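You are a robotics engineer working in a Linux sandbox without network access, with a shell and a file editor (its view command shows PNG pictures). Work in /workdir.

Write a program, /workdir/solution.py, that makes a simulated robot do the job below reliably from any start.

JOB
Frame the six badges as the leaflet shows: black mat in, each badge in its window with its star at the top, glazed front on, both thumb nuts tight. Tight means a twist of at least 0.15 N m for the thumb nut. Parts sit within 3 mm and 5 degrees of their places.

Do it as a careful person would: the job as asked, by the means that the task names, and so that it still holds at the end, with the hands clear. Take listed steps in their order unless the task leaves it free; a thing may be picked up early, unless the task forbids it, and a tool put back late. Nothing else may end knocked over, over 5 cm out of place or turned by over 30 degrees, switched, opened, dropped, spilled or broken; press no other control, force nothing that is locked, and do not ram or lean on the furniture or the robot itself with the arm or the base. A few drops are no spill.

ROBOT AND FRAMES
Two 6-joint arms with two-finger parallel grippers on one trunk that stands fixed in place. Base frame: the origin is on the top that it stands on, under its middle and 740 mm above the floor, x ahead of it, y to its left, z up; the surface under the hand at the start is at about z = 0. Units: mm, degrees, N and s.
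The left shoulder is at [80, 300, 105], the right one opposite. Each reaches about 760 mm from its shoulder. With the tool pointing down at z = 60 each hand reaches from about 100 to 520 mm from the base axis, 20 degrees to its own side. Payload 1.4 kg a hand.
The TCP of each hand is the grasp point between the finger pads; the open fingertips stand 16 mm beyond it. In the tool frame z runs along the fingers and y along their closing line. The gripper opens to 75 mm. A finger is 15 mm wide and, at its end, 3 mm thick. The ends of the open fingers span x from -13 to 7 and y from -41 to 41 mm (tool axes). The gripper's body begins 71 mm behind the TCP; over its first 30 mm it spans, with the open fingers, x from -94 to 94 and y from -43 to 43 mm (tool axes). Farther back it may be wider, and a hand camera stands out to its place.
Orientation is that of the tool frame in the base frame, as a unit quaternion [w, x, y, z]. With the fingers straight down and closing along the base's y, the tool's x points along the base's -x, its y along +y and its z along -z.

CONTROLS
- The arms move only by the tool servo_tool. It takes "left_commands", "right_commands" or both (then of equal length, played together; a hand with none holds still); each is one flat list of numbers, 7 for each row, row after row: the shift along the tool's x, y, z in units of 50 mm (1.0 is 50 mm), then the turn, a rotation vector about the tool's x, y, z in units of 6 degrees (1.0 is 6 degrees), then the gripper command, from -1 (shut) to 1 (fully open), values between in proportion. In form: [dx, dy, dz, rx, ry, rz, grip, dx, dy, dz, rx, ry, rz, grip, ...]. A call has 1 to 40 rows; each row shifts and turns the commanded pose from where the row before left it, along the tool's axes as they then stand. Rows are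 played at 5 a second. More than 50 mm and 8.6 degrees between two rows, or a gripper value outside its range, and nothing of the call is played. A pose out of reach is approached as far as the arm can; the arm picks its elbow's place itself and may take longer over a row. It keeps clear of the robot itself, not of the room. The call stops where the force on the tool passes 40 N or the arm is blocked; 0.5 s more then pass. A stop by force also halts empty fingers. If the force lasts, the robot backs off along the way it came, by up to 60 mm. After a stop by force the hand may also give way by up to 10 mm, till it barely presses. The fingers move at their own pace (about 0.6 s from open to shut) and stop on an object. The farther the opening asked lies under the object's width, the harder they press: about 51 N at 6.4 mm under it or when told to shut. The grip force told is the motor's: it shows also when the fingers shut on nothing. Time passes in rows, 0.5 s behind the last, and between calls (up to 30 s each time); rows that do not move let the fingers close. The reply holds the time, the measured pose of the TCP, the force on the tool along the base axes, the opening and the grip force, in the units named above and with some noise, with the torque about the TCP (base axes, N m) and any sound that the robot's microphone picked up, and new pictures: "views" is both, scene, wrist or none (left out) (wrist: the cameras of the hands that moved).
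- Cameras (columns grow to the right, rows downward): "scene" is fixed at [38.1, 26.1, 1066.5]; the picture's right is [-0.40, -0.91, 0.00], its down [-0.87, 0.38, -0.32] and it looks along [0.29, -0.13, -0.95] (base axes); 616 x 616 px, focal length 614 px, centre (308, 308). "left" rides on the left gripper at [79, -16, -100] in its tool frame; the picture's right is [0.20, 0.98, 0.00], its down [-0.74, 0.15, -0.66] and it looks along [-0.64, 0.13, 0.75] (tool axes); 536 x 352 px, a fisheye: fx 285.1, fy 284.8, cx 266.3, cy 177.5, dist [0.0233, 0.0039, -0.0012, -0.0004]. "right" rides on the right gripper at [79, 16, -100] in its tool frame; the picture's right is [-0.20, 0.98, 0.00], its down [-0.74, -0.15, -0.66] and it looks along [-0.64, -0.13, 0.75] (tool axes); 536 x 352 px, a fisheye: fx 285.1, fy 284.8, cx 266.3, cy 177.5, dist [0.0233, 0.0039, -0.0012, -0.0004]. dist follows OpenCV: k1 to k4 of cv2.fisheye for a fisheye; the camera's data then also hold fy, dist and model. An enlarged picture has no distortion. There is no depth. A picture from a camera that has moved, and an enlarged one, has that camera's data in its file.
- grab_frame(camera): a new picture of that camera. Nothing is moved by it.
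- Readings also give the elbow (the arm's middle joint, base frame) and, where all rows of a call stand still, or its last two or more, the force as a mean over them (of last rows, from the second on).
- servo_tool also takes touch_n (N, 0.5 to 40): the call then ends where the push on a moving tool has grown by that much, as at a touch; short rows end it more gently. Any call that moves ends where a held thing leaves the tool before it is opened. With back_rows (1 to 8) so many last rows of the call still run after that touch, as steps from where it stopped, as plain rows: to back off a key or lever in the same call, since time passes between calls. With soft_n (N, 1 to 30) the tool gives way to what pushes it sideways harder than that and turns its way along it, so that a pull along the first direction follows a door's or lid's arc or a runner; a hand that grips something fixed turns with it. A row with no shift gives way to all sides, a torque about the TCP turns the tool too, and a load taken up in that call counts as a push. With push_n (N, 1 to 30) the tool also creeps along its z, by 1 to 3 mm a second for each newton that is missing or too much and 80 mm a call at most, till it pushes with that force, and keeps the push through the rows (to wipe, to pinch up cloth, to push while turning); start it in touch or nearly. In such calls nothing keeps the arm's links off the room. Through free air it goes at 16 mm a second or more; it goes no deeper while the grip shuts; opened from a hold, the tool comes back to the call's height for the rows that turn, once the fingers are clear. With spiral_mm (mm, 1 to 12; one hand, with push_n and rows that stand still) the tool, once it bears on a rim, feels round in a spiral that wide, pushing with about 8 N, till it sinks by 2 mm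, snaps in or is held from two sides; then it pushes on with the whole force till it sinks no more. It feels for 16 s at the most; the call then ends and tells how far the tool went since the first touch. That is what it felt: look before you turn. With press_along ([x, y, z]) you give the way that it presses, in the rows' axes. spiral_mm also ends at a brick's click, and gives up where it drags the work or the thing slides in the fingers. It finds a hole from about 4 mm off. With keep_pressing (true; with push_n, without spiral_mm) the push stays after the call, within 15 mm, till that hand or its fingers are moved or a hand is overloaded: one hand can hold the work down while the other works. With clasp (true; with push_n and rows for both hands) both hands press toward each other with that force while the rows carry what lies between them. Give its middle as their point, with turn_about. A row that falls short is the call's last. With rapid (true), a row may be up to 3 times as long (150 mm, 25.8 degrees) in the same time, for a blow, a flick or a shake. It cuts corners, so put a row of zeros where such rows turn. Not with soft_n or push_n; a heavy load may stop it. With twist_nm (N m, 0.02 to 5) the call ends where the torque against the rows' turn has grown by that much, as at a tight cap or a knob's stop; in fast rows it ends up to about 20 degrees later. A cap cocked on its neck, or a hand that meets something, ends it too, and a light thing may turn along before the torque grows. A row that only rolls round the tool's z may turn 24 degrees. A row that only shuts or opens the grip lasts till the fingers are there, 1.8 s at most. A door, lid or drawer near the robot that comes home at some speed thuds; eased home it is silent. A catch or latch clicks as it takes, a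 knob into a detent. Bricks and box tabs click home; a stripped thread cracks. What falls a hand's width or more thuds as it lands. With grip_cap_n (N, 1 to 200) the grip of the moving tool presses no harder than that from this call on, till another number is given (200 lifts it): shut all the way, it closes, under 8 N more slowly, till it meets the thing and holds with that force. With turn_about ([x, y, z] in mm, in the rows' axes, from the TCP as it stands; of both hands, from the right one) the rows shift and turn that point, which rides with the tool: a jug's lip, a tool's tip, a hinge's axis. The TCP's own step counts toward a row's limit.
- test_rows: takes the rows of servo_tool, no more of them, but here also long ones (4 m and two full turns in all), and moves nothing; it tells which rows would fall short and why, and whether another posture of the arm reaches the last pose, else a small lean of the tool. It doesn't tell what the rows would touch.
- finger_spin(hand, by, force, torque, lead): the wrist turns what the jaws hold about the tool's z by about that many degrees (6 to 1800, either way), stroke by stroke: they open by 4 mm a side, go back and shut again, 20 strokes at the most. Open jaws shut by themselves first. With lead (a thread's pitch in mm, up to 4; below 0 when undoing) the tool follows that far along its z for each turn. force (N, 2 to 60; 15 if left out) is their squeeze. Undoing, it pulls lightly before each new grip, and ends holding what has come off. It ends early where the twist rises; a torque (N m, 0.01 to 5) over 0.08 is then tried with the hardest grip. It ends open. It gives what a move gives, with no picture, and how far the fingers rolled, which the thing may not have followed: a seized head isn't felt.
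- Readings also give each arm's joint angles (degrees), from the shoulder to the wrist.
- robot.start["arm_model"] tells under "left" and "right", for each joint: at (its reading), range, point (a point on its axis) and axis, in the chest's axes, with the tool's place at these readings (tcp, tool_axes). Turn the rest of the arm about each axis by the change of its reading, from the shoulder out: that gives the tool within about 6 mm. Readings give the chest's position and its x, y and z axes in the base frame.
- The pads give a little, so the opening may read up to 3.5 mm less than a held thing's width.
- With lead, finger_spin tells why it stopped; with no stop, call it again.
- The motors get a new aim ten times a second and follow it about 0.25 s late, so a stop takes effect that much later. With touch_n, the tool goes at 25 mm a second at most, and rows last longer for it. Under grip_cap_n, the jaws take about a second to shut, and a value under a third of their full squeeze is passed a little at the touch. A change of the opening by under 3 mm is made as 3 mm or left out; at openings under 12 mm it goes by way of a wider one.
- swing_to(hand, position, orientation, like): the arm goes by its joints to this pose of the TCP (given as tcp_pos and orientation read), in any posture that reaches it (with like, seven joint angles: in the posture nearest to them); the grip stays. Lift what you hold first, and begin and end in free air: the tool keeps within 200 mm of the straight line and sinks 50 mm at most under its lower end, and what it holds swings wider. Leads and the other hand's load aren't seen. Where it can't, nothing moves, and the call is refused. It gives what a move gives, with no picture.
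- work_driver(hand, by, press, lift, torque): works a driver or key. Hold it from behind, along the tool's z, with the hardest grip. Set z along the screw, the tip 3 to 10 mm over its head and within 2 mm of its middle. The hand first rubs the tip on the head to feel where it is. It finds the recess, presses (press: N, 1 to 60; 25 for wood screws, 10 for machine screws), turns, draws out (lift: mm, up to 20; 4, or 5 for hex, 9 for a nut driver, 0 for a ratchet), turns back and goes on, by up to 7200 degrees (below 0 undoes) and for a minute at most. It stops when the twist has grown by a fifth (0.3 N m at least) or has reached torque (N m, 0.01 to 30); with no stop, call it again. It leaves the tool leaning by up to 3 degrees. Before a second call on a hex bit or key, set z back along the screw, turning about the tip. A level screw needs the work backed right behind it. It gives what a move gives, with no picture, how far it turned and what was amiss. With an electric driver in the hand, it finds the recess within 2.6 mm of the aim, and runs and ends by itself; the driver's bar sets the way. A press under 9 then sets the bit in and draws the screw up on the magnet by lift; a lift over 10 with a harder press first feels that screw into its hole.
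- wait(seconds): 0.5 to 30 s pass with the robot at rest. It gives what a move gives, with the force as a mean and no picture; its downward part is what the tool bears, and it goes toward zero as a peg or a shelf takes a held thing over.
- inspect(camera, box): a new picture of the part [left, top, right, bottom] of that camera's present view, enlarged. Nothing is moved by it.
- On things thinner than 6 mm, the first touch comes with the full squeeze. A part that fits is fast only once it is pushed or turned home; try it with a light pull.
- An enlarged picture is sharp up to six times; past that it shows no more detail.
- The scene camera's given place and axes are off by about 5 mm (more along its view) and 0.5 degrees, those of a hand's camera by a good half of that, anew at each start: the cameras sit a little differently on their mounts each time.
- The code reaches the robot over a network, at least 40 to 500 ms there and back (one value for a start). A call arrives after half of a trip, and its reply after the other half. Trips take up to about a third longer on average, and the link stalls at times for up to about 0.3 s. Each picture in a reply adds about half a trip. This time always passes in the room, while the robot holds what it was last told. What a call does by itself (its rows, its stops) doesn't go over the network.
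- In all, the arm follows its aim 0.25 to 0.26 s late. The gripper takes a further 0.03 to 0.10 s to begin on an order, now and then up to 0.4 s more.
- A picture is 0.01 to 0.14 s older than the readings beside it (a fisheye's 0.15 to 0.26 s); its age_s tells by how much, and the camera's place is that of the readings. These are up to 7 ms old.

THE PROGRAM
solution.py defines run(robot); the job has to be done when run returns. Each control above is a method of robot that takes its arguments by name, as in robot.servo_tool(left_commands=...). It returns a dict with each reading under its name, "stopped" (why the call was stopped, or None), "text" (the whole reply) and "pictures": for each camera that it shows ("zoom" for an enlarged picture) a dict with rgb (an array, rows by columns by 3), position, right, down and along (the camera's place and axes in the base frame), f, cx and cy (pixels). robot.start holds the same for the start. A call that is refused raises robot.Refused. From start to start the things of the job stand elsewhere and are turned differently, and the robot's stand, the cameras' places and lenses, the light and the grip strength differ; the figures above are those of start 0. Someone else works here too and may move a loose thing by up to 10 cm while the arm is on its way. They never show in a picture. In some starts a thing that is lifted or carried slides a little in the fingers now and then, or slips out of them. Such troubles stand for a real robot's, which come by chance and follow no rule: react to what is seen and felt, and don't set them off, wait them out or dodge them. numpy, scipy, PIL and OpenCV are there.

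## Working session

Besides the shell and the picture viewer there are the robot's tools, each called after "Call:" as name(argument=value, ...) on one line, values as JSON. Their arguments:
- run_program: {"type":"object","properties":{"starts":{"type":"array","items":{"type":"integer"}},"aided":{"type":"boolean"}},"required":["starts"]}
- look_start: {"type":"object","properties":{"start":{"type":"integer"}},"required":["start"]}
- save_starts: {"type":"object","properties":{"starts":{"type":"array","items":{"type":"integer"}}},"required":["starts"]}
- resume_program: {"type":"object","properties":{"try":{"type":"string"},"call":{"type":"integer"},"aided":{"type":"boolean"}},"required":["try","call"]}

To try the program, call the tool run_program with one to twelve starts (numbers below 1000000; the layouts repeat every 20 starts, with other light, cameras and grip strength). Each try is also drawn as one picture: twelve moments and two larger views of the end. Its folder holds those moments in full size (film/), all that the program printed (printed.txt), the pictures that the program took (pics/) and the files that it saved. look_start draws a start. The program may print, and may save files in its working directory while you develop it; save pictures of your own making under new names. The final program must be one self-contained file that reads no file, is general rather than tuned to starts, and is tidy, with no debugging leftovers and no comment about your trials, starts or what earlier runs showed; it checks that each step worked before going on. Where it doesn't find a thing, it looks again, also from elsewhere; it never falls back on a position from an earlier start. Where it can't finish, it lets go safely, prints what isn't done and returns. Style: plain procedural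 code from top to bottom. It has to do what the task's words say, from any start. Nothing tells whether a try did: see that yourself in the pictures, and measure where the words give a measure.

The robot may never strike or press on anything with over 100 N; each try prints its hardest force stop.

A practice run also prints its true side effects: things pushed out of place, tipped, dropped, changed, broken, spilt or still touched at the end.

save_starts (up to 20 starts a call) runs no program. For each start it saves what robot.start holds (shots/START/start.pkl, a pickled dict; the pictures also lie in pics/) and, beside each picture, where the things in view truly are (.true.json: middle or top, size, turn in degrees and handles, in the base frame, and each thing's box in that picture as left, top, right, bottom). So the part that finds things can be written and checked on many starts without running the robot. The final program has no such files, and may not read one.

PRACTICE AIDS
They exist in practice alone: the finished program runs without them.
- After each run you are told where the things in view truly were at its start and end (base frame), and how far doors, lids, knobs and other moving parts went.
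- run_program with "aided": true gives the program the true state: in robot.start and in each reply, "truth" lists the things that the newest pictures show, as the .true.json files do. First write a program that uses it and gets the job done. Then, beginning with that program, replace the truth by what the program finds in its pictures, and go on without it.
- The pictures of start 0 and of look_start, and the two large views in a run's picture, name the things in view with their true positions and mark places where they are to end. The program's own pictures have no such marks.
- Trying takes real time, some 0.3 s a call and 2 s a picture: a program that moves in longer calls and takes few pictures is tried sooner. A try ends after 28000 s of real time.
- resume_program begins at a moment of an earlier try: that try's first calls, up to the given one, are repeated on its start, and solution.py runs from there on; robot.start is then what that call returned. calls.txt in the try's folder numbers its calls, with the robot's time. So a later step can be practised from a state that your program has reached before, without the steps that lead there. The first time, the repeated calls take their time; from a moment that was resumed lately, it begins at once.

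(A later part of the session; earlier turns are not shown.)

```bash
cd /workdir; cat src/f_steps.py src/g_run.py; cat dev/hooks.py dev/x2.py
```

```text
# ---------------------------------------------------------------- the leaflet's steps

def place_of(name):
    """Where a part belongs."""
    x, y = {**WINDOWS, **STUDS}.get(name, (0, 0))
    bed = {"front": 0, "nut": THICKNESS["front"]}.get(kind_of(name), -BOX_DEPTH)
    return things["box"] @ pose((x, y, bed + THICKNESS[kind_of(name)]))


def misplacement(name):
    """How far a part is from its place, along that place's axes."""
    return difference(inverse(place_of(name)) @ things[name], np.eye(4))


def put_mat():
    hand = fetch("mat", place_of("mat"))
    for height in (HOVER["mat"] + 8, HOVER["mat"]):
        carry_over(hand, place_of("mat"), height)
        picture = look_over(hand, "box", things["box"])
        check_hold(hand, picture)
        track("box", picture)
    carry_over(hand, place_of("mat"), HOVER["mat"] - 2, 0.8)
    expect_free(sink(hand, (place_of("mat") @ inverse(arms[hand]["in hand"]))[2, 3] + 2))
    let_go(hand)
    travel(hand, raised(tool(hand), 40))
    picture = look_over(hand, "box", things["box"])
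    track("box", picture)
    cover(picture, things["box"], solids("box"))
    things["mat"] = place_of("mat")
    track("mat", picture, 4)
    error = misplacement("mat")
    return abs(error[2]) < 2.5 and np.abs(error[3:5]).max() < 1.5


def track_window(name, picture):
    """Measures the badge's window anew, and moves the box's pose along with it."""
    guess = raised(place_of(name), THICKNESS["mat"] - THICKNESS["badge"])
    frame, share = measure([picture], "window", guess, (4, 4, 2, 0.3, 0.3, 0.01), 5)
    if share < 0.6:
        raise RuntimeError(f"the window for the {name} badge does not show")
    things["box"] = moved(things["box"], difference(frame, guess)[:3])


def badge_is_in(name):
    """So near its window, a badge lies level only if it has dropped in."""
    error = misplacement(name)
    return np.linalg.norm(error[:3]) < 8 and np.linalg.norm(error[3:5]) < 2.3 and abs(error[5]) < 2.4


def put_badge(name):
    hand = fetch(name, place_of(name))
    carry_over(hand, place_of(name), HOVER["badge"])
    picture = look_over(hand, name, raised(place_of(name), 8), 14)
    check_hold(hand, picture)
    track_window(name, picture)
    for _ in range(3):
        if np.linalg.norm(carry_over(hand, place_of(name), 8, 0.7)[:2]) < 1.7:
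            break
    else:
        raise RuntimeError(f"the {name} badge could not be lined up with its window")
    expect_free(sink(hand, (place_of(name) @ inverse(arms[hand]["in hand"]))[2, 3] + 0.5))
    let_go(hand)
    things[name] = place_of(name)
    track(name, look_over(hand, name, things[name]), 5)
    return badge_is_in(name)


def look_from_above():
    """A picture of the box in which all six windows show between the fingers."""
    set_gap("left", 75)
    travel("left", hand_pose(carry(things["box"], (-8, 62, 100)), yaw_of(things["box"]) - 90))
    return look_over("left", "box", things["box"])


def survey_badges():
    """Measures all badges against the box and sets anew any that has shifted."""
    track("box", look_from_above())
    for name in WINDOWS:
        picture = look_over("left", name, place_of(name), 14)
        if not spot(picture, name, place_of(name)[:3, 3], 12, (4, 4, 3, 5, 5, 6)) or not badge_is_in(name):
            put_badge(name)
            return False
        seats[name] = inverse(things["box"]) @ things[name]
    return True


def track_display(picture):
    """Measures the box anew by the badges, which still show when the front hides its rails."""
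    frame, share = measure([picture], "display", things["box"], (4, 4, 3, 1, 1, 2), 5)
    if share < 0.5:
        raise RuntimeError("the badges do not show through the glass")
    things["box"] = frame


def watch_front(hand):
    """How far the held front is from its place."""
    picture = look_over(hand, "box", things["box"])
    check_hold(hand, picture)
    track_display(picture)
    return misplacement("front")


def front_is_on():
    """Looks from above whether the front lies flush on the box."""
    picture = look_from_above()
    frame, share = measure([picture], "front", place_of("front"), (4, 4, 4, 2, 2, 2), 5)
    if share < 0.65 or not has_right_inside(picture, "front", frame):
        return False
    things["front"] = frame
    cover(picture, frame, solids("front"))
    track_display(picture)
    error = misplacement("front")
    return np.abs(error[:3]).max() < 2.5 and np.abs(error[3:]).max() < 1.5


def put_front():
    if "front" in things and np.linalg.norm(misplacement("front")[:2]) < 15 and front_is_on():
        return True
    hand = fetch("front", place_of("front"))
    carry_over(hand, place_of("front"), HOVER["front"] + 4)
    watch_front(hand)
    for x, y in NUDGES:
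        carry_over(hand, place_of("front") @ pose((x, y, 0)), STUD_HEIGHT + 3.5, 0.6)
        tips = tool(hand)[2, 3] - watch_front(hand)[2] + STUD_HEIGHT
        expect_free(sink(hand, tips - 7, 1.5))
        error = watch_front(hand)
        if error[2] + STUD_Y * abs(np.radians(error[3])) < STUD_HEIGHT - 2.5:
            lower(hand, place_of("front"))
            let_go(hand)
            return front_is_on()
        expect_free(sink(hand, tips + 5))
    raise RuntimeError("the front does not go onto the studs")


def track_closed_box(hand):
    """Measures the box anew by the front that lies on it."""
    picture = look_over(hand, "front", place_of("front"), 4)
    frame, share = measure([picture], "front", place_of("front"), (4, 4, 3, 1, 1, 2), 5)
    if share < 0.65:
        raise RuntimeError("the box is not where it was")
    things["front"], things["box"] = frame, frame @ pose((0, 0, -THICKNESS["front"]))


def watch_nut(hand, name):
    """How far the held nut is from its seat on the stud of that name."""
    track_closed_box(hand)
    check_hold(hand, look_over(hand, "nut", tool(hand) @ arms[hand]["in hand"], 12))
    return difference(things["nut"], place_of(name))[:3]


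def stroke(hand):
    """Turns the gripped nut clockwise and opens. Gives the angle at which it was tight, or None."""
    start = tool(hand)
    turns = np.linspace(0, -STROKE_ROLL - roll_of(hand, start), 31)[1:]
    path = [solve_leaning(hand, moved(start, (0, 0, PITCH * turn / 360), (0, 0, turn))) for turn in turns]
    reply = follow(hand, path, twist_nm=TWIST)
    set_gap(hand, 44)
    if reply["stopped"] and "torque" in reply["stopped"]:
        return abs(wrapped(yaw_of(start) - yaw_of(tool(hand))))
    return expect_free(reply)


def find_stud(hand, name):
    """How far the stud, seen from under the held nut, stands from the middle of its hole in the front."""
    track_closed_box(hand)
    picture = look_over(hand, "nut", raised(tool(hand) @ arms[hand]["in hand"], -5), 14)
    check_hold(hand, picture)
    guess = things["box"] @ pose((*STUDS[name], STUD_HEIGHT))
    frame, share = fit([picture], "stud", guess, (2, 2, 0.05, 0.1, 0.1, 0.1), 2.5)
    if share < 0.6:
        raise RuntimeError(f"the stud for the {name} does not show")
    return difference(frame, guess)[:3]


def start_nut(name):
    """Lines a loose nut up just over the stud's tip and lets it settle on. Pushed on, it would jolt the badges."""
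    hand = fetch("nut", place_of(name))
    arm = arms[hand]
    carry_over(hand, turned_for(hand, place_of(name), inverse(arm["in hand"]), STROKE_ROLL), HOVER["nut"])
    offset = find_stud(hand, name)
    for attempt in range(8):
        goal = turned_for(hand, moved(place_of(name), offset), inverse(arm["in hand"]), STROKE_ROLL)
        carry_over(hand, goal, 11.3, 0.4)
        error = watch_nut(hand, name) - offset
        if np.linalg.norm(error[:2]) < 0.6 + 0.05 * attempt and error[2] < 12.3 + 0.1 * attempt:
            set_gap(hand, arm["gap"] + 3.1)  # barely open, the fingers guide the nut as it settles
            return let_go(hand)
    raise RuntimeError(f"the {name} could not be lined up with its stud")


def look_at_stud(hand, name):
    """Brings the open fingers over the stud, rolled back for a stroke. Notes the nut on it, if there is one."""
    if abs(arms[hand]["gap"] - 44) > 3:
        set_gap(hand, 44)
    grasp = hand_pose((0, 0, 12), 0)
    travel(hand, turned_for(hand, place_of(name), grasp, STROKE_ROLL) @ grasp)
    track_closed_box(hand)
    guess = raised(place_of(name), 3)
    frame, share = fit([look_over(hand, name, guess, 12)], "nut", guess, (1, 1, 4, 0.3, 0.3, 0.1), 4)
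    things.pop(name, None)
    if share > 0.45 and np.linalg.norm(difference(frame, guess)[:2]) < 3:
        things[name] = frame
        things.pop("nut", None)
    return name in things


def put_nut(name):
    """Runs a nut down its stud, until two strokes in a row end on the full twist."""
    hand, was_tight = nearest_hand(place_of(name)[:3, 3]), False
    if not look_at_stud(hand, name):
        start_nut(name)
    grasp = hand_pose((0, 0, -8), 0)
    for _ in range(16):
        if not look_at_stud(hand, name):
            raise RuntimeError(f"the {name} is not on its stud")
        settle(hand, turned_for(hand, things[name], grasp, STROKE_ROLL) @ grasp, 1.5, 3)
        set_gap(hand, 0, 40)
        if abs(arms[hand]["gap"] - GRIPS["nut"][1]) > 4:
            raise RuntimeError(f"the fingers missed the {name}")
        angle = stroke(hand)
        if was_tight and angle is not None and angle < 60:
            return misplacement(name)[2] < 2.5
        was_tight = angle is not None
    return False


# ---------------------------------------------------------------- the job

def get_ready():
    for hand in arms:
        park(hand)
        feel_friction(hand)
        park(hand)
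    search("box")
    things["box"] = pose(np.r_[things["box"][:2, 3], BOX_TOP], (0, 0, yaw_of(things["box"])))
    for hand in arms:
        calibrate(hand)
    return True


def find_box_again(closed):
    """Looks whether the box has been moved, and takes along what is noted as being on it."""
    before, name = things["box"], "front" if closed else "box"
    on_it = {other: inverse(before) @ frame for other, frame in things.items()
             if np.all(np.abs(carry(inverse(before), frame[:3, 3])[:2]) < FRAME_OUTER)}
    centre = things[name][:3, 3]
    if look_for(nearest_hand(centre), name, centre, 120):
        box = things[name] @ inverse(on_it[name])
        things.update({other: box @ frame for other, frame in on_it.items()})


def persist(step, *arguments):
    """Tries a step until it has worked, clearing up after each mishap."""
    for attempt in range(8):
        try:
            if attempt:
                free_hands()
            if attempt and step is not get_ready:
                find_box_again(step is put_nut)
            if step(*arguments):
                return True
        except Exception as trouble:
            print(f"Trouble: {trouble}.")
    return False


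def withdraw():
    """Lets go of anything still held and takes both hands clear of the work."""
    for action, arguments in 2 * [(free_hands, ()), (park, ("left",)), (park, ("right",))]:
        try:
            if not all(arm["parked"] and not arm["held"] for arm in arms.values()):
                action(*arguments)
        except Exception as trouble:
            print(f"Trouble: {trouble}.")


def run(the_robot):
    global robot
    robot = the_robot
    for hand in SIDE:
        set_up_arm(hand)
    steps = [("measuring the arms", get_ready), ("the mat", put_mat),
             *((f"the {name} badge", put_badge, name) for name in WINDOWS),
             ("checking the badges", survey_badges), ("the glazed front", put_front),
             *((f"the {name}", put_nut, name) for name in STUDS)]
    while steps and persist(*steps[0][1:]):
        del steps[0]
    withdraw()
    print("Not done: " + ", ".join(step[0] for step in steps) + "." if steps else "The badges are framed.")


# ======== development hooks ========
import pickle as _pk, time as _time, os as _os, copy as _copy, types as _types, traceback as _tb
from PIL import Image as _Image
np.set_printoptions(linewidth=220, suppress=True, precision=2)
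_D = dict(n=0, calls=0, t0=_time.time(), clock=0, log=open('log.txt', 'w'), depth=0)
def six(T): return np.r_[T[:3, 3], difference(T, levelled(T))[3:5], yaw_of(T)]
def say(*a): print(f"[{_D['calls']:3d} {_D['clock']:4.0f}s]", *a, file=_D['log'], flush=True)
def _wrap_robot(real):
    w = _types.SimpleNamespace(start=real.start, Refused=real.Refused)
    def mk(name):
        def f(**k):
            _D['calls'] += 1
            r = getattr(real, name)(**k)
            _D['clock'] = r.get('clock', _D['clock'])
            if name != 'inspect': _D['last'] = r
            odd = [l for l in r['text'].split('\n') if l.strip() and not l.startswith(('left_', 'right_', 'chest', 'clock', 'head')) and 'joints allow' not in l]
            if name not in ('inspect', 'grab_frame') and odd:
                say('!!', name, {a: b for a, b in k.items() if 'commands' not in a}, '|', ' / '.join(odd)[:260], 'gaps', r.get('left_finger_gap'), r.get('right_finger_gap'))
            return r
        return f
    for n in ('servo_tool', 'inspect', 'grab_frame', 'wait', 'finger_spin', 'test_rows', 'swing_to'): setattr(w, n, mk(n))
    return w
_look = look
def look(camera, points):
    p = _look(camera, points); _D['n'] += 1; p['id'] = _D['n']
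    _Image.fromarray(p['rgb']).save(f"p{_D['n']:03d}.png")
    meta = {k: v for k, v in p.items() if k not in ('rgb', 'colour', 'free')}
    meta.update(cam=camera, things=dict(things), seats=dict(seats), arm=dict(arms[camera]) if camera in arms else None, tool=tool(camera) if camera in arms else None)
    _pk.dump(meta, open(f"p{_D['n']:03d}.pkl", 'wb')); return p
_fit = fit
def fit(pictures, shape, guess, spread, reach, *a, **k):
    T, q = _fit(pictures, shape, guess, spread, reach, *a, **k)
    with open('fits.pkl', 'ab') as f: _pk.dump(dict(ids=[p['id'] for p in pictures], shape=shape, guess=guess, spread=spread, reach=reach, T=T, q=q, free=[np.packbits(p['free'] > .5) for p in pictures] if q > .4 or reach < 12 and shape not in ('ring', 'nut') else None), f)
    if shape != 'ring' and not (shape == 'nut' and spread[5] == 15 and q < .75) and (q > .4 or reach < 12 and shape != 'nut') and not (shape == 'badge' and reach < 1): say('  fit', [p['id'] for p in pictures], shape, six(T), 'd', difference(T, guess), f'q {q:.2f}')
    return T, q
def _trace(name):
    f = globals().get(name)
    if f is None: return
    def g(*a, **k):
        short = lambda v: six(v) if isinstance(v, np.ndarray) and v.shape == (4, 4) else '..' if isinstance(v, (list, dict)) or callable(v) else v
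        if name in _BEFORE: say('>', name, *map(short, a))
        try: r = f(*a, **k)
        except RuntimeError as e:
            if not hasattr(e, 'told'): e.told = 1; say('XX', name, e)
            raise
        except Exception as e:
            if not hasattr(e, 'told'): e.told = 1; say('XXX', name, _tb.format_exc()[-900:])
            raise
        if name == 'spot': say('  spot', a[0]['id'], a[1], r, six(things[a[1]]) if r else '')
        elif name in _AFTER: say(' ', name, *map(short, a), '->', *(map(short, r) if isinstance(r, tuple) else [short(r)]))
        return r
    g.tag = name; globals()[name] = g
_BEFORE = ['start_nut', 'find_box_again', 'survey_badges', 'search', 'calibrate', 'pick_up', 'put_mat', 'put_badge', 'put_front', 'put_nut', 'relay', 'set_down', 'lower', 'unwind']
_AFTER = ['settle', 'adjust', 'choose_grasp', 'misplacement', 'spot']
for _n in set(_BEFORE + _AFTER): _trace(_n)
_follow = follow
def follow(hand, path, **k):
    r = _follow(hand, path, **k); e = np.linalg.norm(difference(tool(hand, path[-1]), tool(hand))[:3])
    if e > 12: say('  LAG', hand, round(e), path[-1] - arms[hand]['joints'], 'at', arms[hand]['joints'])
    return r
def force(hand): return np.array(_D['last'][hand + '_ft_force'])
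_sink = sink
def sink(hand, height, *a, **k):
    s = tool(hand); r = _sink(hand, height, *a, **k)
    say('  sink', hand, f'{s[2,3]:.1f}->{height:.1f}', 'err', difference(tool(hand), raised(s, height - s[2, 3])), 'F', force(hand)); return r
_set_gap = set_gap
def set_gap(hand, gap, *a, **k):
    r = _set_gap(hand, gap, *a, **k); say('  gap', hand, gap, '->', arms[hand]['gap'], r[hand + '_gripper_force']); return r
def checkpoint(tag):
    _pk.dump(dict(arms=arms, things=things, seats=seats, start={k: v for k, v in robot.start.items() if k != 'truth'}, calls=_D['calls']), open(f'state_{tag}.pkl', 'wb')); say('== checkpoint', tag, 'real', round(_time.time() - _D['t0']))
def restore(real, tag):
    "after resume_program: takes the state of the try named in /workdir/tmp/resume.txt"
    global robot
    st = _pk.load(open(f"/workdir/runs/{open('/workdir/tmp/resume.txt').read().strip()}/state_{tag}.pkl", 'rb'))
    robot = _wrap_robot(real); robot.start = st['start']; arms.update(st['arms']); [a.setdefault('friction', FRICTION) for a in arms.values()]; things.update(st["things"]); seats.update(st.get("seats", {})); _D['calls'] = st['calls']
    take_readings(robot.wait(seconds=0.5))
def begin(real):
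    global robot
    robot = _wrap_robot(real)
    for h in SIDE: set_up_arm(h)
_run, _persist = run, persist
def persist(step, *a):
    r = _persist(step, *a); tag = (a[0] if a else getattr(step,'tag',step.__name__)).replace(' ', '_'); say('STEP', tag, r); checkpoint(tag); return r
_stroke = stroke
def stroke(hand):
    r = _stroke(hand); say('  stroke', hand, r); return r
_watch_nut = watch_nut
def watch_nut(hand, name):
    r = _watch_nut(hand, name); say('  watch_nut', r, 'F', force(hand)); return r
_find_stud = find_stud
def find_stud(hand, name):
    r = _find_stud(hand, name); say('  find_stud', r); return r
_search = search
def search(name):
    try: return _search(name)
    except RuntimeError as e:
        if 'nowhere' in str(e): checkpoint('lost')
        raise
_free_hands = free_hands
def free_hands():
    _D['mishaps'] = _D.get('mishaps', 0) + 1; checkpoint(f"mishap{_D['mishaps']}"); return _free_hands()
def run(real):
    try: _run(_wrap_robot(real))
    except Exception: print(_tb.format_exc()[-600:])
```

```bash
cd /workdir; cat src/[a-z]_*.py > solution.py; python3 -m py_compile solution.py; python3 dev/lint.py solution.py; awk 'length>120' solution.py | wc -l; wc -l solution.py; grep -n -i -E "start [0-9]|trial|debug|open\(|pickle|truth" solution.py; tail -c 200 solution.py | cat -A | tail -4
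```

```text
unused top: ['run']
misfits unused [] undefined ['usual', 'tips', 'hand', 'views', 'arm'] shadows []
0
1614 solution.py
    while steps and persist(*steps[0][1:]):$
        del steps[0]$
    withdraw()$
    print("Not done: " + ", ".join(step[0] for step in steps) + "." if steps else "The badges are framed.")$
```

Call:
run_program(starts=[172,173,174,175,176,177,178,179,180,181,182,183])

```text
start 172: the program ran to its end; ended at 1360 s after 522 calls; force stops 0; side effects: none; picture: runs/048_start172/film.png
truly, at the start (base frame, mm): window mat middle [459.0, -202.0, 21.0], turned -90.0 degrees; glazed front middle [439.0, 318.0, 27.0], turned -90.0 degrees; red souvenir badge middle [275.0, -202.0, 20.0], turned -55.0 degrees; yellow souvenir badge middle [345.0, -272.0, 20.0], turned -140.0 degrees; green souvenir badge middle [275.0, -132.0, 20.0], turned -70.0 degrees; blue souvenir badge middle [345.0, -132.0, 20.0], turned -115.0 degrees; purple souvenir badge middle [275.0, -272.0, 20.0], turned -30.0 degrees; orange souvenir badge middle [345.0, -202.0, 20.0], turned -130.0 degrees; thumb nut middle [292.0, 275.0, 16.0], turned -90.0 degrees; thumb nut middle [292.0, 355.0, 16.0], turned -90.0 degrees; badge frame work board middle [387.0, 60.0, 10.0], turned -90.0 degrees; shadow box middle [342.0, 60.0, 30.0], turned -90.0 degrees; badge frame leaflet middle [642.0, 60.0, 133.0], turned -90.0 degrees
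truly, at the end (base frame, mm): window mat middle [342.0, 59.0, 17.0], turned -90.0 degrees; glazed front middle [343.0, 59.0, 34.0], turned -91.0 degrees; red souvenir badge middle [374.0, 120.0, 19.0], turned -90.0 degrees; yellow souvenir badge middle [373.0, 59.0, 19.0], turned -91.0 degrees; green souvenir badge middle [373.0, -2.0, 19.0], turned -89.0 degrees; blue souvenir badge middle [311.0, 119.0, 19.0], turned -91.0 degrees; purple souvenir badge middle [311.0, 60.0, 19.0], turned -91.0 degrees; orange souvenir badge middle [311.0, -1.0, 19.0], turned -90.0 degrees; thumb nut middle [344.0, 164.0, 49.0], turned -23.0 degrees; thumb nut middle [341.0, -45.0, 49.0], turned -118.0 degrees; shadow box middle [342.0, 59.0, 30.0], turned -91.0 degrees; badge frame work board middle [387.0, 60.0, 10.0], turned -90.0 degrees; lanyard peg middle [180.0, 777.0, 32.0], turned -90.0 degrees; lanyard peg middle [130.0, 777.0, 32.0], turned -90.0 degrees; drying block middle [155.0, 802.0, 8.0], turned -90.0 degrees
The badges are framed.

start 173: the program ran to its end; ended at 1238 s after 493 calls; force stops 0; side effects: none; picture: runs/048_start173/film.png
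truly, at the start (base frame, mm): window mat middle [409.0, -202.0, 21.0], turned -90.0 degrees; glazed front middle [389.0, 318.0, 27.0], turned -90.0 degrees; red souvenir badge middle [225.0, -202.0, 20.0], turned -55.0 degrees; yellow souvenir badge middle [295.0, -272.0, 20.0], turned -140.0 degrees; green souvenir badge middle [225.0, -132.0, 20.0], turned -70.0 degrees; blue souvenir badge middle [295.0, -132.0, 20.0], turned -115.0 degrees; purple souvenir badge middle [225.0, -272.0, 20.0], turned -30.0 degrees; orange souvenir badge middle [295.0, -202.0, 20.0], turned -130.0 degrees; thumb nut middle [242.0, 275.0, 16.0], turned -90.0 degrees; thumb nut middle [242.0, 355.0, 16.0], turned -90.0 degrees; badge frame work board middle [337.0, 60.0, 10.0], turned -90.0 degrees; shadow box middle [292.0, 60.0, 30.0], turned -90.0 degrees; badge frame leaflet middle [592.0, 60.0, 133.0], turned -90.0 degrees
truly, at the end (base frame, mm): window mat middle [292.0, 60.0, 17.0], turned -91.0 degrees; glazed front middle [293.0, 59.0, 34.0], turned -91.0 degrees; red souvenir badge middle [325.0, 121.0, 19.0], turned -91.0 degrees; yellow souvenir badge middle [323.0, 60.0, 19.0], turned -91.0 degrees; green souvenir badge middle [322.0, -2.0, 19.0], turned -91.0 degrees; blue souvenir badge middle [262.0, 122.0, 19.0], turned -91.0 degrees; purple souvenir badge middle [262.0, 60.0, 19.0], turned -91.0 degrees; orange souvenir badge middle [260.0, 0.0, 19.0], turned -91.0 degrees; thumb nut middle [293.0, 165.0, 49.0], turned -22.0 degrees; thumb nut middle [291.0, -45.0, 49.0], turned -124.0 degrees; shadow box middle [292.0, 60.0, 30.0], turned -91.0 degrees; badge frame work board middle [337.0, 60.0, 10.0], turned -90.0 degrees; badge frame leaflet middle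 [592.0, 60.0, 133.0], turned -90.0 degrees
The badges are framed.

start 174: the program ran to its end; ended at 1368 s after 544 calls; force stops 0; side effects: none; picture: runs/048_start174/film.png
truly, at the start (base frame, mm): window mat middle [459.0, -202.0, 21.0], turned -90.0 degrees; glazed front middle [439.0, 318.0, 27.0], turned -90.0 degrees; red souvenir badge middle [275.0, -202.0, 20.0], turned -55.0 degrees; yellow souvenir badge middle [345.0, -272.0, 20.0], turned -140.0 degrees; green souvenir badge middle [275.0, -132.0, 20.0], turned -70.0 degrees; blue souvenir badge middle [345.0, -132.0, 20.0], turned -115.0 degrees; purple souvenir badge middle [275.0, -272.0, 20.0], turned -30.0 degrees; orange souvenir badge middle [345.0, -202.0, 20.0], turned -130.0 degrees; thumb nut middle [292.0, 275.0, 16.0], turned -90.0 degrees; thumb nut middle [292.0, 355.0, 16.0], turned -90.0 degrees; badge frame work board middle [387.0, 60.0, 10.0], turned -90.0 degrees; shadow box middle [342.0, 60.0, 30.0], turned -90.0 degrees; badge frame leaflet middle [642.0, 60.0, 133.0], turned -90.0 degrees
truly, at the end (base frame, mm): window mat middle [343.0, 59.0, 17.0], turned -90.0 degrees; glazed front middle [344.0, 58.0, 34.0], turned -90.0 degrees; red souvenir badge middle [373.0, 119.0, 19.0], turned -90.0 degrees; yellow souvenir badge middle [374.0, 58.0, 19.0], turned -90.0 degrees; green souvenir badge middle [374.0, -2.0, 19.0], turned -90.0 degrees; blue souvenir badge middle [312.0, 120.0, 19.0], turned -90.0 degrees; purple souvenir badge middle [312.0, 58.0, 19.0], turned -90.0 degrees; orange souvenir badge middle [312.0, -3.0, 19.0], turned -90.0 degrees; thumb nut middle [343.0, -46.0, 49.0], turned -69.0 degrees; thumb nut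 middle [343.0, 164.0, 49.0], turned -30.0 degrees; shadow box middle [343.0, 59.0, 30.0], turned -90.0 degrees; badge frame work board middle [387.0, 60.0, 10.0], turned -90.0 degrees
The badges are framed.

start 175: the program ran to its end; ended at 1317 s after 544 calls; force stops 0; side effects: none; picture: runs/048_start175/film.png
truly, at the start (base frame, mm): window mat middle [459.0, -202.0, 21.0], turned -90.0 degrees; glazed front middle [439.0, 318.0, 27.0], turned -90.0 degrees; red souvenir badge middle [275.0, -202.0, 20.0], turned -55.0 degrees; yellow souvenir badge middle [345.0, -272.0, 20.0], turned -140.0 degrees; green souvenir badge middle [275.0, -132.0, 20.0], turned -70.0 degrees; blue souvenir badge middle [345.0, -132.0, 20.0], turned -115.0 degrees; purple souvenir badge middle [275.0, -272.0, 20.0], turned -30.0 degrees; orange souvenir badge middle [345.0, -202.0, 20.0], turned -130.0 degrees; thumb nut middle [292.0, 275.0, 16.0], turned -90.0 degrees; thumb nut middle [292.0, 355.0, 16.0], turned -90.0 degrees; badge frame work board middle [387.0, 60.0, 10.0], turned -90.0 degrees; shadow box middle [342.0, 60.0, 30.0], turned -90.0 degrees; badge frame leaflet middle [642.0, 60.0, 133.0], turned -90.0 degrees
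truly, at the end (base frame, mm): window mat middle [342.0, 59.0, 17.0], turned -90.0 degrees; glazed front middle [343.0, 59.0, 34.0], turned -90.0 degrees; red souvenir badge middle [374.0, 119.0, 19.0], turned -90.0 degrees; yellow souvenir badge middle [373.0, 59.0, 19.0], turned -91.0 degrees; green souvenir badge middle [373.0, -2.0, 19.0], turned -91.0 degrees; blue souvenir badge middle [312.0, 120.0, 19.0], turned -90.0 degrees; purple souvenir badge middle [311.0, 60.0, 19.0], turned -90.0 degrees; orange souvenir badge middle [311.0, -1.0, 19.0], turned -91.0 degrees; thumb nut middle [342.0, -46.0, 49.0], turned -75.0 degrees; thumb nut middle [343.0, 164.0, 49.0], turned -34.0 degrees; shadow box middle [343.0, 59.0, 30.0], turned -90.0 degrees; badge frame work board middle [387.0, 60.0, 10.0], turned -90.0 degrees
The badges are framed.

start 176: the program ran to its end; ended at 1263 s after 534 calls; force stops 0; side effects: none; picture: runs/048_start176/film.png
truly, at the start (base frame, mm): window mat middle [459.0, -202.0, 21.0], turned -90.0 degrees; glazed front middle [439.0, 318.0, 27.0], turned -90.0 degrees; red souvenir badge middle [275.0, -202.0, 20.0], turned -55.0 degrees; yellow souvenir badge middle [345.0, -272.0, 20.0], turned -140.0 degrees; green souvenir badge middle [275.0, -132.0, 20.0], turned -70.0 degrees; blue souvenir badge middle [345.0, -132.0, 20.0], turned -115.0 degrees; purple souvenir badge middle [275.0, -272.0, 20.0], turned -30.0 degrees; orange souvenir badge middle [345.0, -202.0, 20.0], turned -130.0 degrees; thumb nut middle [292.0, 275.0, 16.0], turned -90.0 degrees; thumb nut middle [292.0, 355.0, 16.0], turned -90.0 degrees; badge frame work board middle [387.0, 60.0, 10.0], turned -90.0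 degrees; shadow box middle [342.0, 60.0, 30.0], turned -90.0 degrees; badge frame leaflet middle [642.0, 60.0, 133.0], turned -90.0 degrees
truly, at the end (base frame, mm): window mat middle [343.0, 59.0, 17.0], turned -90.0 degrees; glazed front middle [343.0, 58.0, 34.0], turned -90.0 degrees; red souvenir badge middle [375.0, 120.0, 19.0], turned -90.0 degrees; yellow souvenir badge middle [373.0, 59.0, 19.0], turned -91.0 degrees; green souvenir badge middle [374.0, -2.0, 19.0], turned -92.0 degrees; blue souvenir badge middle [312.0, 121.0, 19.0], turned -91.0 degrees; purple souvenir badge middle [312.0, 58.0, 19.0], turned -89.0 degrees; orange souvenir badge middle [313.0, -3.0, 19.0], turned -90.0 degrees; thumb nut middle [343.0, 164.0, 49.0], turned -11.0 degrees; thumb nut middle [343.0, -46.0, 49.0], turned -110.0 degrees; shadow box middle [343.0, 59.0, 30.0], turned -90.0 degrees; badge frame work board middle [387.0, 59.0, 10.0], turned -90.0 degrees
The badges are framed.

start 177: the program ran to its end; ended at 1386 s after 568 calls; force stops 0; side effects: none; picture: runs/048_start177/film.png
truly, at the start (base frame, mm): window mat middle [459.0, -202.0, 21.0], turned -90.0 degrees; glazed front middle [439.0, 318.0, 27.0], turned -90.0 degrees; red souvenir badge middle [275.0, -202.0, 20.0], turned -55.0 degrees; yellow souvenir badge middle [345.0, -272.0, 20.0], turned -140.0 degrees; green souvenir badge middle [275.0, -132.0, 20.0], turned -70.0 degrees; blue souvenir badge middle [345.0, -132.0, 20.0], turned -115.0 degrees; purple souvenir badge middle [275.0, -272.0, 20.0], turned -30.0 degrees; orange souvenir badge middle [345.0, -202.0, 20.0], turned -130.0 degrees; thumb nut middle [292.0, 275.0, 16.0], turned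 -90.0 degrees; thumb nut middle [292.0, 355.0, 16.0], turned -90.0 degrees; badge frame work board middle [387.0, 60.0, 10.0], turned -90.0 degrees; shadow box middle [342.0, 60.0, 30.0], turned -90.0 degrees; badge frame leaflet middle [642.0, 60.0, 133.0], turned -90.0 degrees
truly, at the end (base frame, mm): window mat middle [341.0, 59.0, 17.0], turned -91.0 degrees; glazed front middle [342.0, 60.0, 34.0], turned -91.0 degrees; red souvenir badge middle [373.0, 121.0, 19.0], turned -90.0 degrees; yellow souvenir badge middle [373.0, 59.0, 19.0], turned -91.0 degrees; green souvenir badge middle [372.0, -2.0, 19.0], turned -90.0 degrees; blue souvenir badge middle [311.0, 121.0, 19.0], turned -90.0 degrees; purple souvenir badge middle [310.0, 60.0, 19.0], turned -91.0 degrees; orange souvenir badge middle [310.0, -1.0, 19.0], turned -89.0 degrees; thumb nut middle [341.0, -45.0, 49.0], turned -70.0 degrees; thumb nut middle [344.0, 165.0, 49.0], turned -37.0 degrees; shadow box middle [342.0, 60.0, 30.0], turned -91.0 degrees; badge frame work board middle [387.0, 60.0, 10.0], turned -90.0 degrees
The badges are framed.

start 178: the program ran to its end; ended at 1490 s after 558 calls; force stops 0; side effects: none; picture: runs/048_start178/film.png
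truly, at the start (base frame, mm): window mat middle [459.0, -202.0, 21.0], turned -90.0 degrees; glazed front middle [439.0, 318.0, 27.0], turned -90.0 degrees; red souvenir badge middle [275.0, -202.0, 20.0], turned -55.0 degrees; yellow souvenir badge middle [345.0, -272.0, 20.0], turned -140.0 degrees; green souvenir badge middle [275.0, -132.0, 20.0], turned -70.0 degrees; blue souvenir badge middle [345.0, -132.0, 20.0], turned -115.0 degrees; purple souvenir badge middle [275.0, -272.0, 20.0], turned -30.0 degrees; orange souvenir badge middle [345.0, -202.0, 20.0], turned -130.0 degrees; thumb nut middle [292.0, 275.0, 16.0], turned -90.0 degrees; thumb nut middle [292.0, 355.0, 16.0], turned -90.0 degrees; badge frame work board middle [387.0, 60.0, 10.0], turned -90.0 degrees; shadow box middle [342.0, 60.0, 30.0], turned -90.0 degrees; badge frame leaflet middle [642.0, 60.0, 133.0], turned -90.0 degrees
truly, at the end (base frame, mm): window mat middle [342.0, 60.0, 17.0], turned -91.0 degrees; glazed front middle [343.0, 59.0, 34.0], turned -91.0 degrees; red souvenir badge middle [374.0, 121.0, 19.0], turned -91.0 degrees; yellow souvenir badge middle [373.0, 59.0, 19.0], turned -91.0 degrees; green souvenir badge middle [372.0, -1.0, 19.0], turned -91.0 degrees; blue souvenir badge middle [312.0, 122.0, 19.0], turned -91.0 degrees; purple souvenir badge middle [310.0, 61.0, 19.0], turned -91.0 degrees; orange souvenir badge middle [310.0, -1.0, 19.0], turned -91.0 degrees; thumb nut middle [341.0, -45.0, 49.0], turned -71.0 degrees; thumb nut middle [344.0, 165.0, 49.0], turned -30.0 degrees; shadow box middle [342.0, 60.0, 30.0], turned -91.0 degrees; badge frame work board middle [387.0, 60.0, 10.0], turned -90.0 degrees
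Trouble: a move was stopped: stopped in row 9 (right hand): the held thing left the tool; the commanded pose is now the measured one.
The badges are framed.

start 179: the program ran to its end; ended at 1242 s after 522 calls; force stops 0; side effects: none; picture: runs/048_start179/film.png
truly, at the start (base frame, mm): window mat middle [459.0, -202.0, 21.0], turned -90.0 degrees; glazed front middle [439.0, 318.0, 27.0], turned -90.0 degrees; red souvenir badge middle [275.0, -202.0, 20.0], turned -55.0 degrees; yellow souvenir badge middle [345.0, -272.0, 20.0], turned -140.0 degrees; green souvenir badge middle [275.0, -132.0, 20.0], turned -70.0 degrees; blue souvenir badge middle [345.0, -132.0, 20.0], turned -115.0 degrees; purple souvenir badge middle [275.0, -272.0, 20.0], turned -30.0 degrees; orange souvenir badge middle [345.0, -202.0, 20.0], turned -130.0 degrees; thumb nut middle [292.0, 275.0, 16.0], turned -90.0 degrees; thumb nut middle [292.0, 355.0, 16.0], turned -90.0 degrees; badge frame work board middle [387.0, 60.0, 10.0], turned -90.0 degrees; shadow box middle [342.0, 60.0, 30.0], turned -90.0 degrees; badge frame leaflet middle [642.0, 60.0, 133.0], turned -90.0 degrees
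truly, at the end (base frame, mm): window mat middle [343.0, 58.0, 17.0], turned -90.0 degrees; glazed front middle [343.0, 59.0, 34.0], turned -90.0 degrees; red souvenir badge middle [374.0, 120.0, 19.0], turned -90.0 degrees; yellow souvenir badge middle [374.0, 59.0, 19.0], turned -89.0 degrees; green souvenir badge middle [374.0, -2.0, 19.0], turned -90.0 degrees; blue souvenir badge middle [312.0, 120.0, 19.0], turned -91.0 degrees; purple souvenir badge middle [312.0, 59.0, 19.0], turned -90.0 degrees; orange souvenir badge middle [312.0, -2.0, 19.0], turned -90.0 degrees; thumb nut middle [343.0, 164.0, 49.0], turned -15.0 degrees; thumb nut middle [343.0, -46.0, 49.0], turned -112.0 degrees; shadow box middle [343.0, 59.0, 30.0], turned -90.0 degrees; badge frame work board middle [387.0, 60.0, 10.0], turned -90.0 degrees
The badges are framed.

start 180: the program ran to its end; ended at 1446 s after 618 calls; force stops 0; side effects: none; picture: runs/048_start180/film.png
truly, at the start (base frame, mm): window mat middle [459.0, -252.0, 21.0], turned -90.0 degrees; glazed front middle [439.0, 268.0, 27.0], turned -90.0 degrees; red souvenir badge middle [275.0, -252.0, 20.0], turned -55.0 degrees; yellow souvenir badge middle [345.0, -322.0, 20.0], turned -140.0 degrees; green souvenir badge middle [275.0, -182.0, 20.0], turned -70.0 degrees; blue souvenir badge middle [345.0, -182.0, 20.0], turned -115.0 degrees; purple souvenir badge middle [275.0, -322.0, 20.0], turned -30.0 degrees; orange souvenir badge middle [345.0, -252.0, 20.0], turned -130.0 degrees; thumb nut middle [292.0, 225.0, 16.0], turned -90.0 degrees; thumb nut middle [292.0, 305.0, 16.0], turned -90.0 degrees; badge frame work board middle [387.0, 10.0, 10.0], turned -90.0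 degrees; shadow box middle [342.0, 10.0, 30.0], turned -90.0 degrees; badge frame leaflet middle [647.0, 21.0, 133.0], turned -89.0 degrees
truly, at the end (base frame, mm): window mat middle [342.0, 9.0, 17.0], turned -91.0 degrees; glazed front middle [343.0, 9.0, 34.0], turned -90.0 degrees; red souvenir badge middle [374.0, 69.0, 19.0], turned -92.0 degrees; yellow souvenir badge middle [374.0, 8.0, 19.0], turned -91.0 degrees; green souvenir badge middle [372.0, -53.0, 19.0], turned -91.0 degrees; purple souvenir badge middle [312.0, 9.0, 19.0], turned -91.0 degrees; orange souvenir badge middle [310.0, -52.0, 19.0], turned -91.0 degrees; thumb nut middle [341.0, -96.0, 49.0], turned -25.0 degrees; thumb nut middle [343.0, 114.0, 49.0], turned -27.0 degrees; shadow box middle [342.0, 9.0, 30.0], turned -91.0 degrees; badge frame work board middle [387.0, 9.0, 10.0], turned -90.0 degrees
Trouble: a move was stopped: stopped in row 6 (right hand): the held thing left the tool; the commanded pose is now the measured one.
Trouble: the right nut is not on its stud.
The badges are framed.

start 181: the program ran to its end; ended at 1257 s after 535 calls; force stops 0; side effects: none; picture: runs/048_start181/film.png
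truly, at the start (base frame, mm): window mat middle [409.0, -252.0, 21.0], turned -90.0 degrees; glazed front middle [389.0, 268.0, 27.0], turned -90.0 degrees; red souvenir badge middle [225.0, -252.0, 20.0], turned -55.0 degrees; yellow souvenir badge middle [295.0, -322.0, 20.0], turned -140.0 degrees; green souvenir badge middle [225.0, -182.0, 20.0], turned -70.0 degrees; blue souvenir badge middle [295.0, -182.0, 20.0], turned -115.0 degrees; purple souvenir badge middle [225.0, -322.0, 20.0], turned -30.0 degrees; orange souvenir badge middle [295.0, -252.0, 20.0], turned -130.0 degrees; thumb nut middle [242.0, 225.0, 16.0], turned -90.0 degrees; thumb nut middle [242.0, 305.0, 16.0], turned -90.0 degrees; badge frame work board middle [337.0, 10.0, 10.0], turned -90.0 degrees; shadow box middle [292.0, 10.0, 30.0], turned -90.0 degrees; badge frame leaflet middle [597.0, 37.0, 133.0], turned -91.0 degrees
truly, at the end (base frame, mm): window mat middle [292.0, 9.0, 17.0], turned -90.0 degrees; glazed front middle [293.0, 8.0, 34.0], turned -90.0 degrees; red souvenir badge middle [324.0, 70.0, 19.0], turned -91.0 degrees; yellow souvenir badge middle [323.0, 9.0, 19.0], turned -90.0 degrees; green souvenir badge middle [323.0, -52.0, 19.0], turned -91.0 degrees; blue souvenir badge middle [261.0, 70.0, 19.0], turned -91.0 degrees; purple souvenir badge middle [261.0, 10.0, 19.0], turned -91.0 degrees; orange souvenir badge middle [261.0, -51.0, 19.0], turned -91.0 degrees; thumb nut middle [293.0, -96.0, 49.0], turned -140.0 degrees; thumb nut middle [293.0, 114.0, 49.0], turned -39.0 degrees; shadow box middle [293.0, 9.0, 30.0], turned -90.0 degrees; badge frame work board middle [337.0, 10.0, 10.0], turned -90.0 degrees
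Trouble: the nut is not where it was.
The badges are framed.

start 182: the program ran to its end; ended at 1354 s after 583 calls; force stops 0; side effects: none; picture: runs/048_start182/film.png
truly, at the start (base frame, mm): window mat middle [459.0, -202.0, 21.0], turned -90.0 degrees; glazed front middle [439.0, 318.0, 27.0], turned -90.0 degrees; red souvenir badge middle [275.0, -202.0, 20.0], turned -55.0 degrees; yellow souvenir badge middle [345.0, -272.0, 20.0], turned -140.0 degrees; green souvenir badge middle [275.0, -132.0, 20.0], turned -70.0 degrees; blue souvenir badge middle [345.0, -132.0, 20.0], turned -115.0 degrees; purple souvenir badge middle [275.0, -272.0, 20.0], turned -30.0 degrees; orange souvenir badge middle [345.0, -202.0, 20.0], turned -130.0 degrees; thumb nut middle [292.0, 275.0, 16.0], turned -90.0 degrees; thumb nut middle [292.0, 355.0, 16.0], turned -90.0 degrees; badge frame work board middle [387.0, 60.0, 10.0], turned -90.0 degrees; shadow box middle [342.0, 60.0, 30.0], turned -90.0 degrees; badge frame leaflet middle [649.0, 7.0, 133.0], turned -90.0 degrees
truly, at the end (base frame, mm): window mat middle [342.0, 60.0, 17.0], turned -91.0 degrees; glazed front middle [342.0, 59.0, 35.0], turned -91.0 degrees; red souvenir badge middle [374.0, 121.0, 19.0], turned -91.0 degrees; yellow souvenir badge middle [373.0, 60.0, 19.0], turned -91.0 degrees; green souvenir badge middle [373.0, -1.0, 19.0], turned -91.0 degrees; blue souvenir badge middle [312.0, 121.0, 19.0], turned -91.0 degrees; purple souvenir badge middle [311.0, 60.0, 19.0], turned -92.0 degrees; orange souvenir badge middle [310.0, -1.0, 19.0], turned -91.0 degrees; thumb nut middle [163.0, 90.0, 7.0], turned -140.0 degrees; thumb nut middle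 [343.0, 165.0, 49.0], turned -41.0 degrees; shadow box middle [342.0, 60.0, 30.0], turned -91.0 degrees; badge frame work board middle [387.0, 60.0, 10.0], turned -90.0 degrees
Trouble: the right hand did not arrive.
Trouble: the right hand did not arrive.
Trouble: the right hand did not arrive.
Trouble: the right hand did not arrive.
Trouble: the right hand did not arrive.
Trouble: the right hand did not arrive.
Trouble: the right hand did not arrive.
Trouble: the right hand did not arrive.
Not done: the right nut.

start 183: the program ran to its end; ended at 1312 s after 553 calls; force stops 0; side effects: none; picture: runs/048_start183/film.png
truly, at the start (base frame, mm): window mat middle [459.0, -102.0, 21.0], turned -90.0 degrees; glazed front middle [439.0, 418.0, 27.0], turned -90.0 degrees; red souvenir badge middle [275.0, -102.0, 20.0], turned -55.0 degrees; yellow souvenir badge middle [345.0, -172.0, 20.0], turned -140.0 degrees; green souvenir badge middle [275.0, -32.0, 20.0], turned -70.0 degrees; blue souvenir badge middle [345.0, -32.0, 20.0], turned -115.0 degrees; purple souvenir badge middle [275.0, -172.0, 20.0], turned -30.0 degrees; orange souvenir badge middle [345.0, -102.0, 20.0], turned -130.0 degrees; thumb nut middle [292.0, 375.0, 16.0], turned -90.0 degrees; thumb nut middle [292.0, 455.0, 16.0], turned -90.0 degrees; badge frame work board middle [387.0, 160.0, 10.0], turned -90.0 degrees; shadow box middle [342.0, 160.0, 30.0], turned -90.0 degrees; badge frame leaflet middle [644.0, 150.0, 133.0], turned -91.0 degrees
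truly, at the end (base frame, mm): window mat middle [341.0, 159.0, 17.0], turned -91.0 degrees; glazed front middle [342.0, 159.0, 34.0], turned -91.0 degrees; red souvenir badge middle [374.0, 220.0, 19.0], turned -91.0 degrees; yellow souvenir badge middle [373.0, 159.0, 19.0], turned -91.0 degrees; green souvenir badge middle [372.0, 98.0, 19.0], turned -91.0 degrees; blue souvenir badge middle [311.0, 221.0, 19.0], turned -91.0 degrees; purple souvenir badge middle [311.0, 159.0, 19.0], turned -91.0 degrees; orange souvenir badge middle [310.0, 98.0, 19.0], turned -91.0 degrees; thumb nut middle [343.0, 265.0, 49.0], turned -18.0 degrees; thumb nut middle [340.0, 55.0, 49.0], turned -84.0 degrees; shadow box middle [342.0, 160.0, 30.0], turned -91.0 degrees; badge frame work board middle [387.0, 160.0, 10.0], turned -90.0 degrees; badge frame leaflet middle [644.0, 150.0, 133.0], turned -91.0 degrees
The badges are framed.
```

View /workdir/runs/048_start182/film.png

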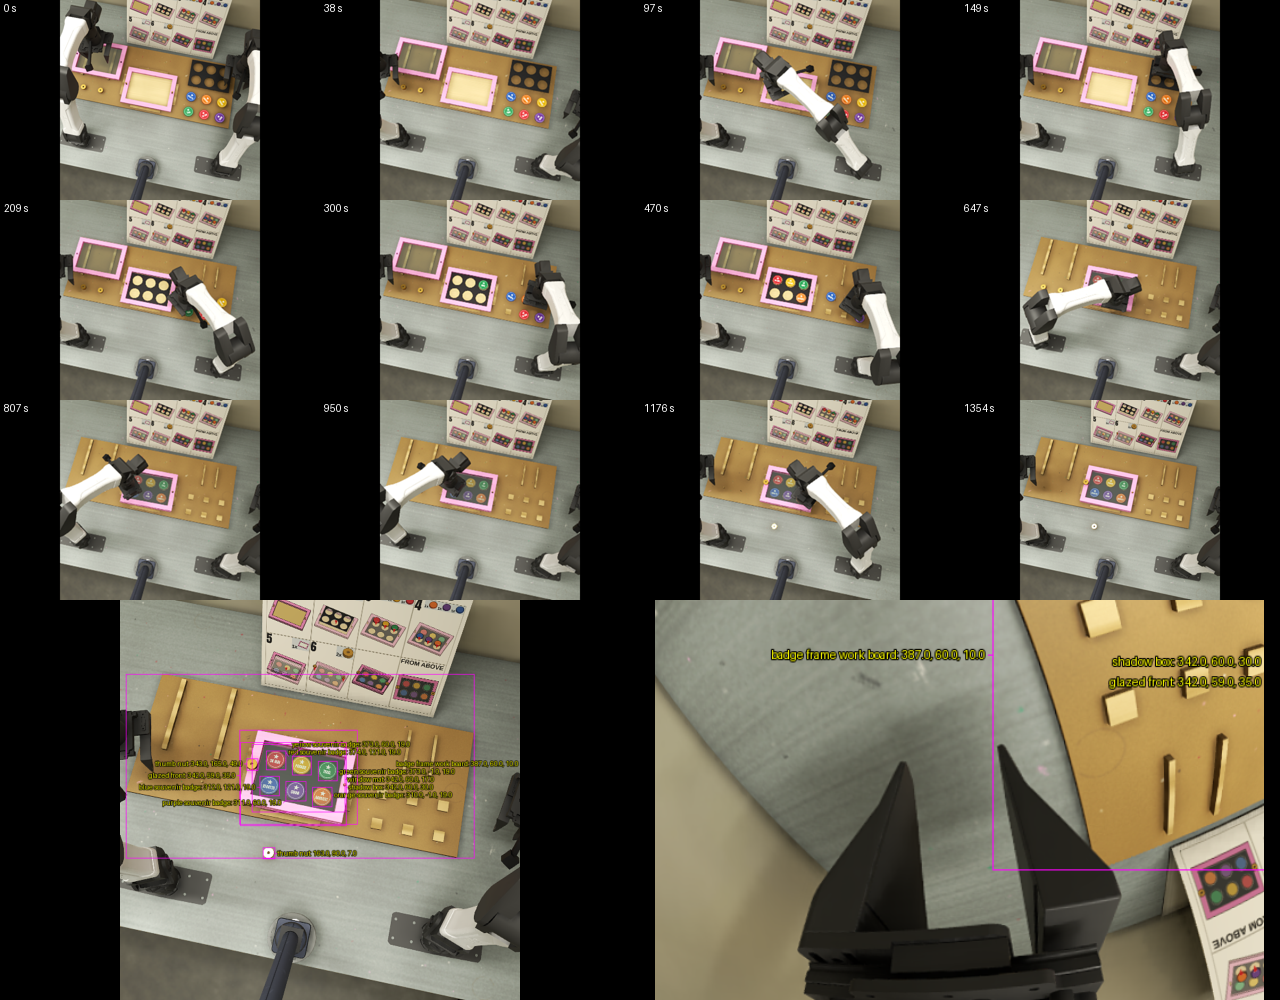

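```bash
cd /workdir; cp solution.py tmp/final_048.py; ls runs/048_start182 | head; ls runs/048_start182/pics | tail -5; tail -130 runs/048_start182/calls.txt | cut -c1-170
```

```text
calls.txt
film
film.png
pics
printed.txt
solution.py
630_zoom.png
634_zoom.json
634_zoom.png
635_zoom.json
635_zoom.png
454 994.6 s servo_tool
455 996.6 s servo_tool
456 996.7 s inspect
457 999.7 s servo_tool
458 1002.1 s servo_tool
459 1002.1 s inspect
460 1004.7 s servo_tool
461 1004.7 s inspect
462 1007.1 s servo_tool
463 1008.7 s servo_tool
464 1010.3 s servo_tool
465 1015.0 s servo_tool
466 1017.6 s servo_tool
467 1020.0 s servo_tool
468 1022.0 s servo_tool
469 1023.2 s servo_tool
470 1024.4 s servo_tool
471 1025.3 s servo_tool
472 1027.3 s servo_tool
473 1028.4 s servo_tool
474 1033.3 s servo_tool
475 1037.8 s servo_tool
476 1037.8 s inspect
477 1039.2 s servo_tool
478 1043.4 s servo_tool
479 1047.7 s servo_tool
480 1047.8 s inspect
481 1053.3 s servo_tool
482 1053.3 s inspect
483 1054.8 s inspect
484 1059.7 s servo_tool
485 1063.2 s servo_tool
486 1063.3 s inspect
487 1067.8 s servo_tool
488 1071.8 s servo_tool
489 1072.7 s swing_to
490 1074.3 s wait
491 1078.3 s servo_tool
492 1082.2 s servo_tool
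493 1082.3 s inspect
494 1085.8 s servo_tool
495 1089.9 s servo_tool
496 1096.8 s servo_tool
497 1096.9 s inspect
498 1097.1 s inspect
499 1098.5 s servo_tool
500 1107.4 s servo_tool
501 1110.8 s servo_tool
502 1111.7 s swing_to
503 1113.3 s wait
504 1117.3 s servo_tool
505 1121.2 s servo_tool
506 1121.3 s inspect
507 1125.3 s servo_tool
508 1129.4 s servo_tool
509 1136.7 s servo_tool
510 1136.7 s inspect
511 1136.9 s inspect
512 1138.9 s servo_tool
513 1147.7 s servo_tool
514 1151.1 s servo_tool
515 1152.0 s swing_to
516 1153.5 s wait
517 1157.6 s servo_tool
518 1161.5 s servo_tool
519 1161.5 s inspect
520 1164.8 s servo_tool
521 1168.9 s servo_tool
522 1175.8 s servo_tool
523 1175.9 s inspect
524 1176.1 s inspect
525 1177.7 s servo_tool
526 1186.4 s servo_tool
527 1189.8 s servo_tool
528 1190.7 s swing_to
529 1192.2 s wait
530 1196.3 s servo_tool
531 1200.2 s servo_tool
532 1200.3 s inspect
533 1204.0 s servo_tool
534 1208.1 s servo_tool
535 1215.0 s servo_tool
536 1215.1 s inspect
537 1215.3 s inspect
538 1216.8 s servo_tool
539 1225.6 s servo_tool
540 1229.0 s servo_tool
541 1229.9 s swing_to
542 1231.5 s wait
543 1235.5 s servo_tool
544 1239.4 s servo_tool
545 1239.5 s inspect
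546 1243.0 s servo_tool
547 1247.1 s servo_tool
548 1254.0 s servo_tool
549 1254.0 s inspect
550 1254.2 s inspect
551 1255.7 s servo_tool
552 1264.5 s servo_tool
553 1267.9 s servo_tool
554 1268.8 s swing_to
555 1270.4 s wait
556 1274.5 s servo_tool
557 1278.4 s servo_tool
558 1278.4 s inspect
559 1281.9 s servo_tool
560 1286.0 s servo_tool
561 1292.9 s servo_tool
562 1293.0 s inspect
563 1293.1 s inspect
564 1294.7 s servo_tool
565 1303.5 s servo_tool
566 1306.9 s servo_tool
567 1307.8 s swing_to
568 1309.4 s wait
569 1313.4 s servo_tool
570 1317.3 s servo_tool
571 1317.4 s inspect
572 1320.9 s servo_tool
573 1325.0 s servo_tool
574 1332.0 s servo_tool
575 1332.1 s inspect
576 1332.3 s inspect
577 1333.8 s servo_tool
578 1342.6 s servo_tool
579 1346.0 s servo_tool
580 1346.9 s swing_to
581 1348.5 s wait
582 1349.5 s servo_tool
583 1353.5 s servo_tool
```

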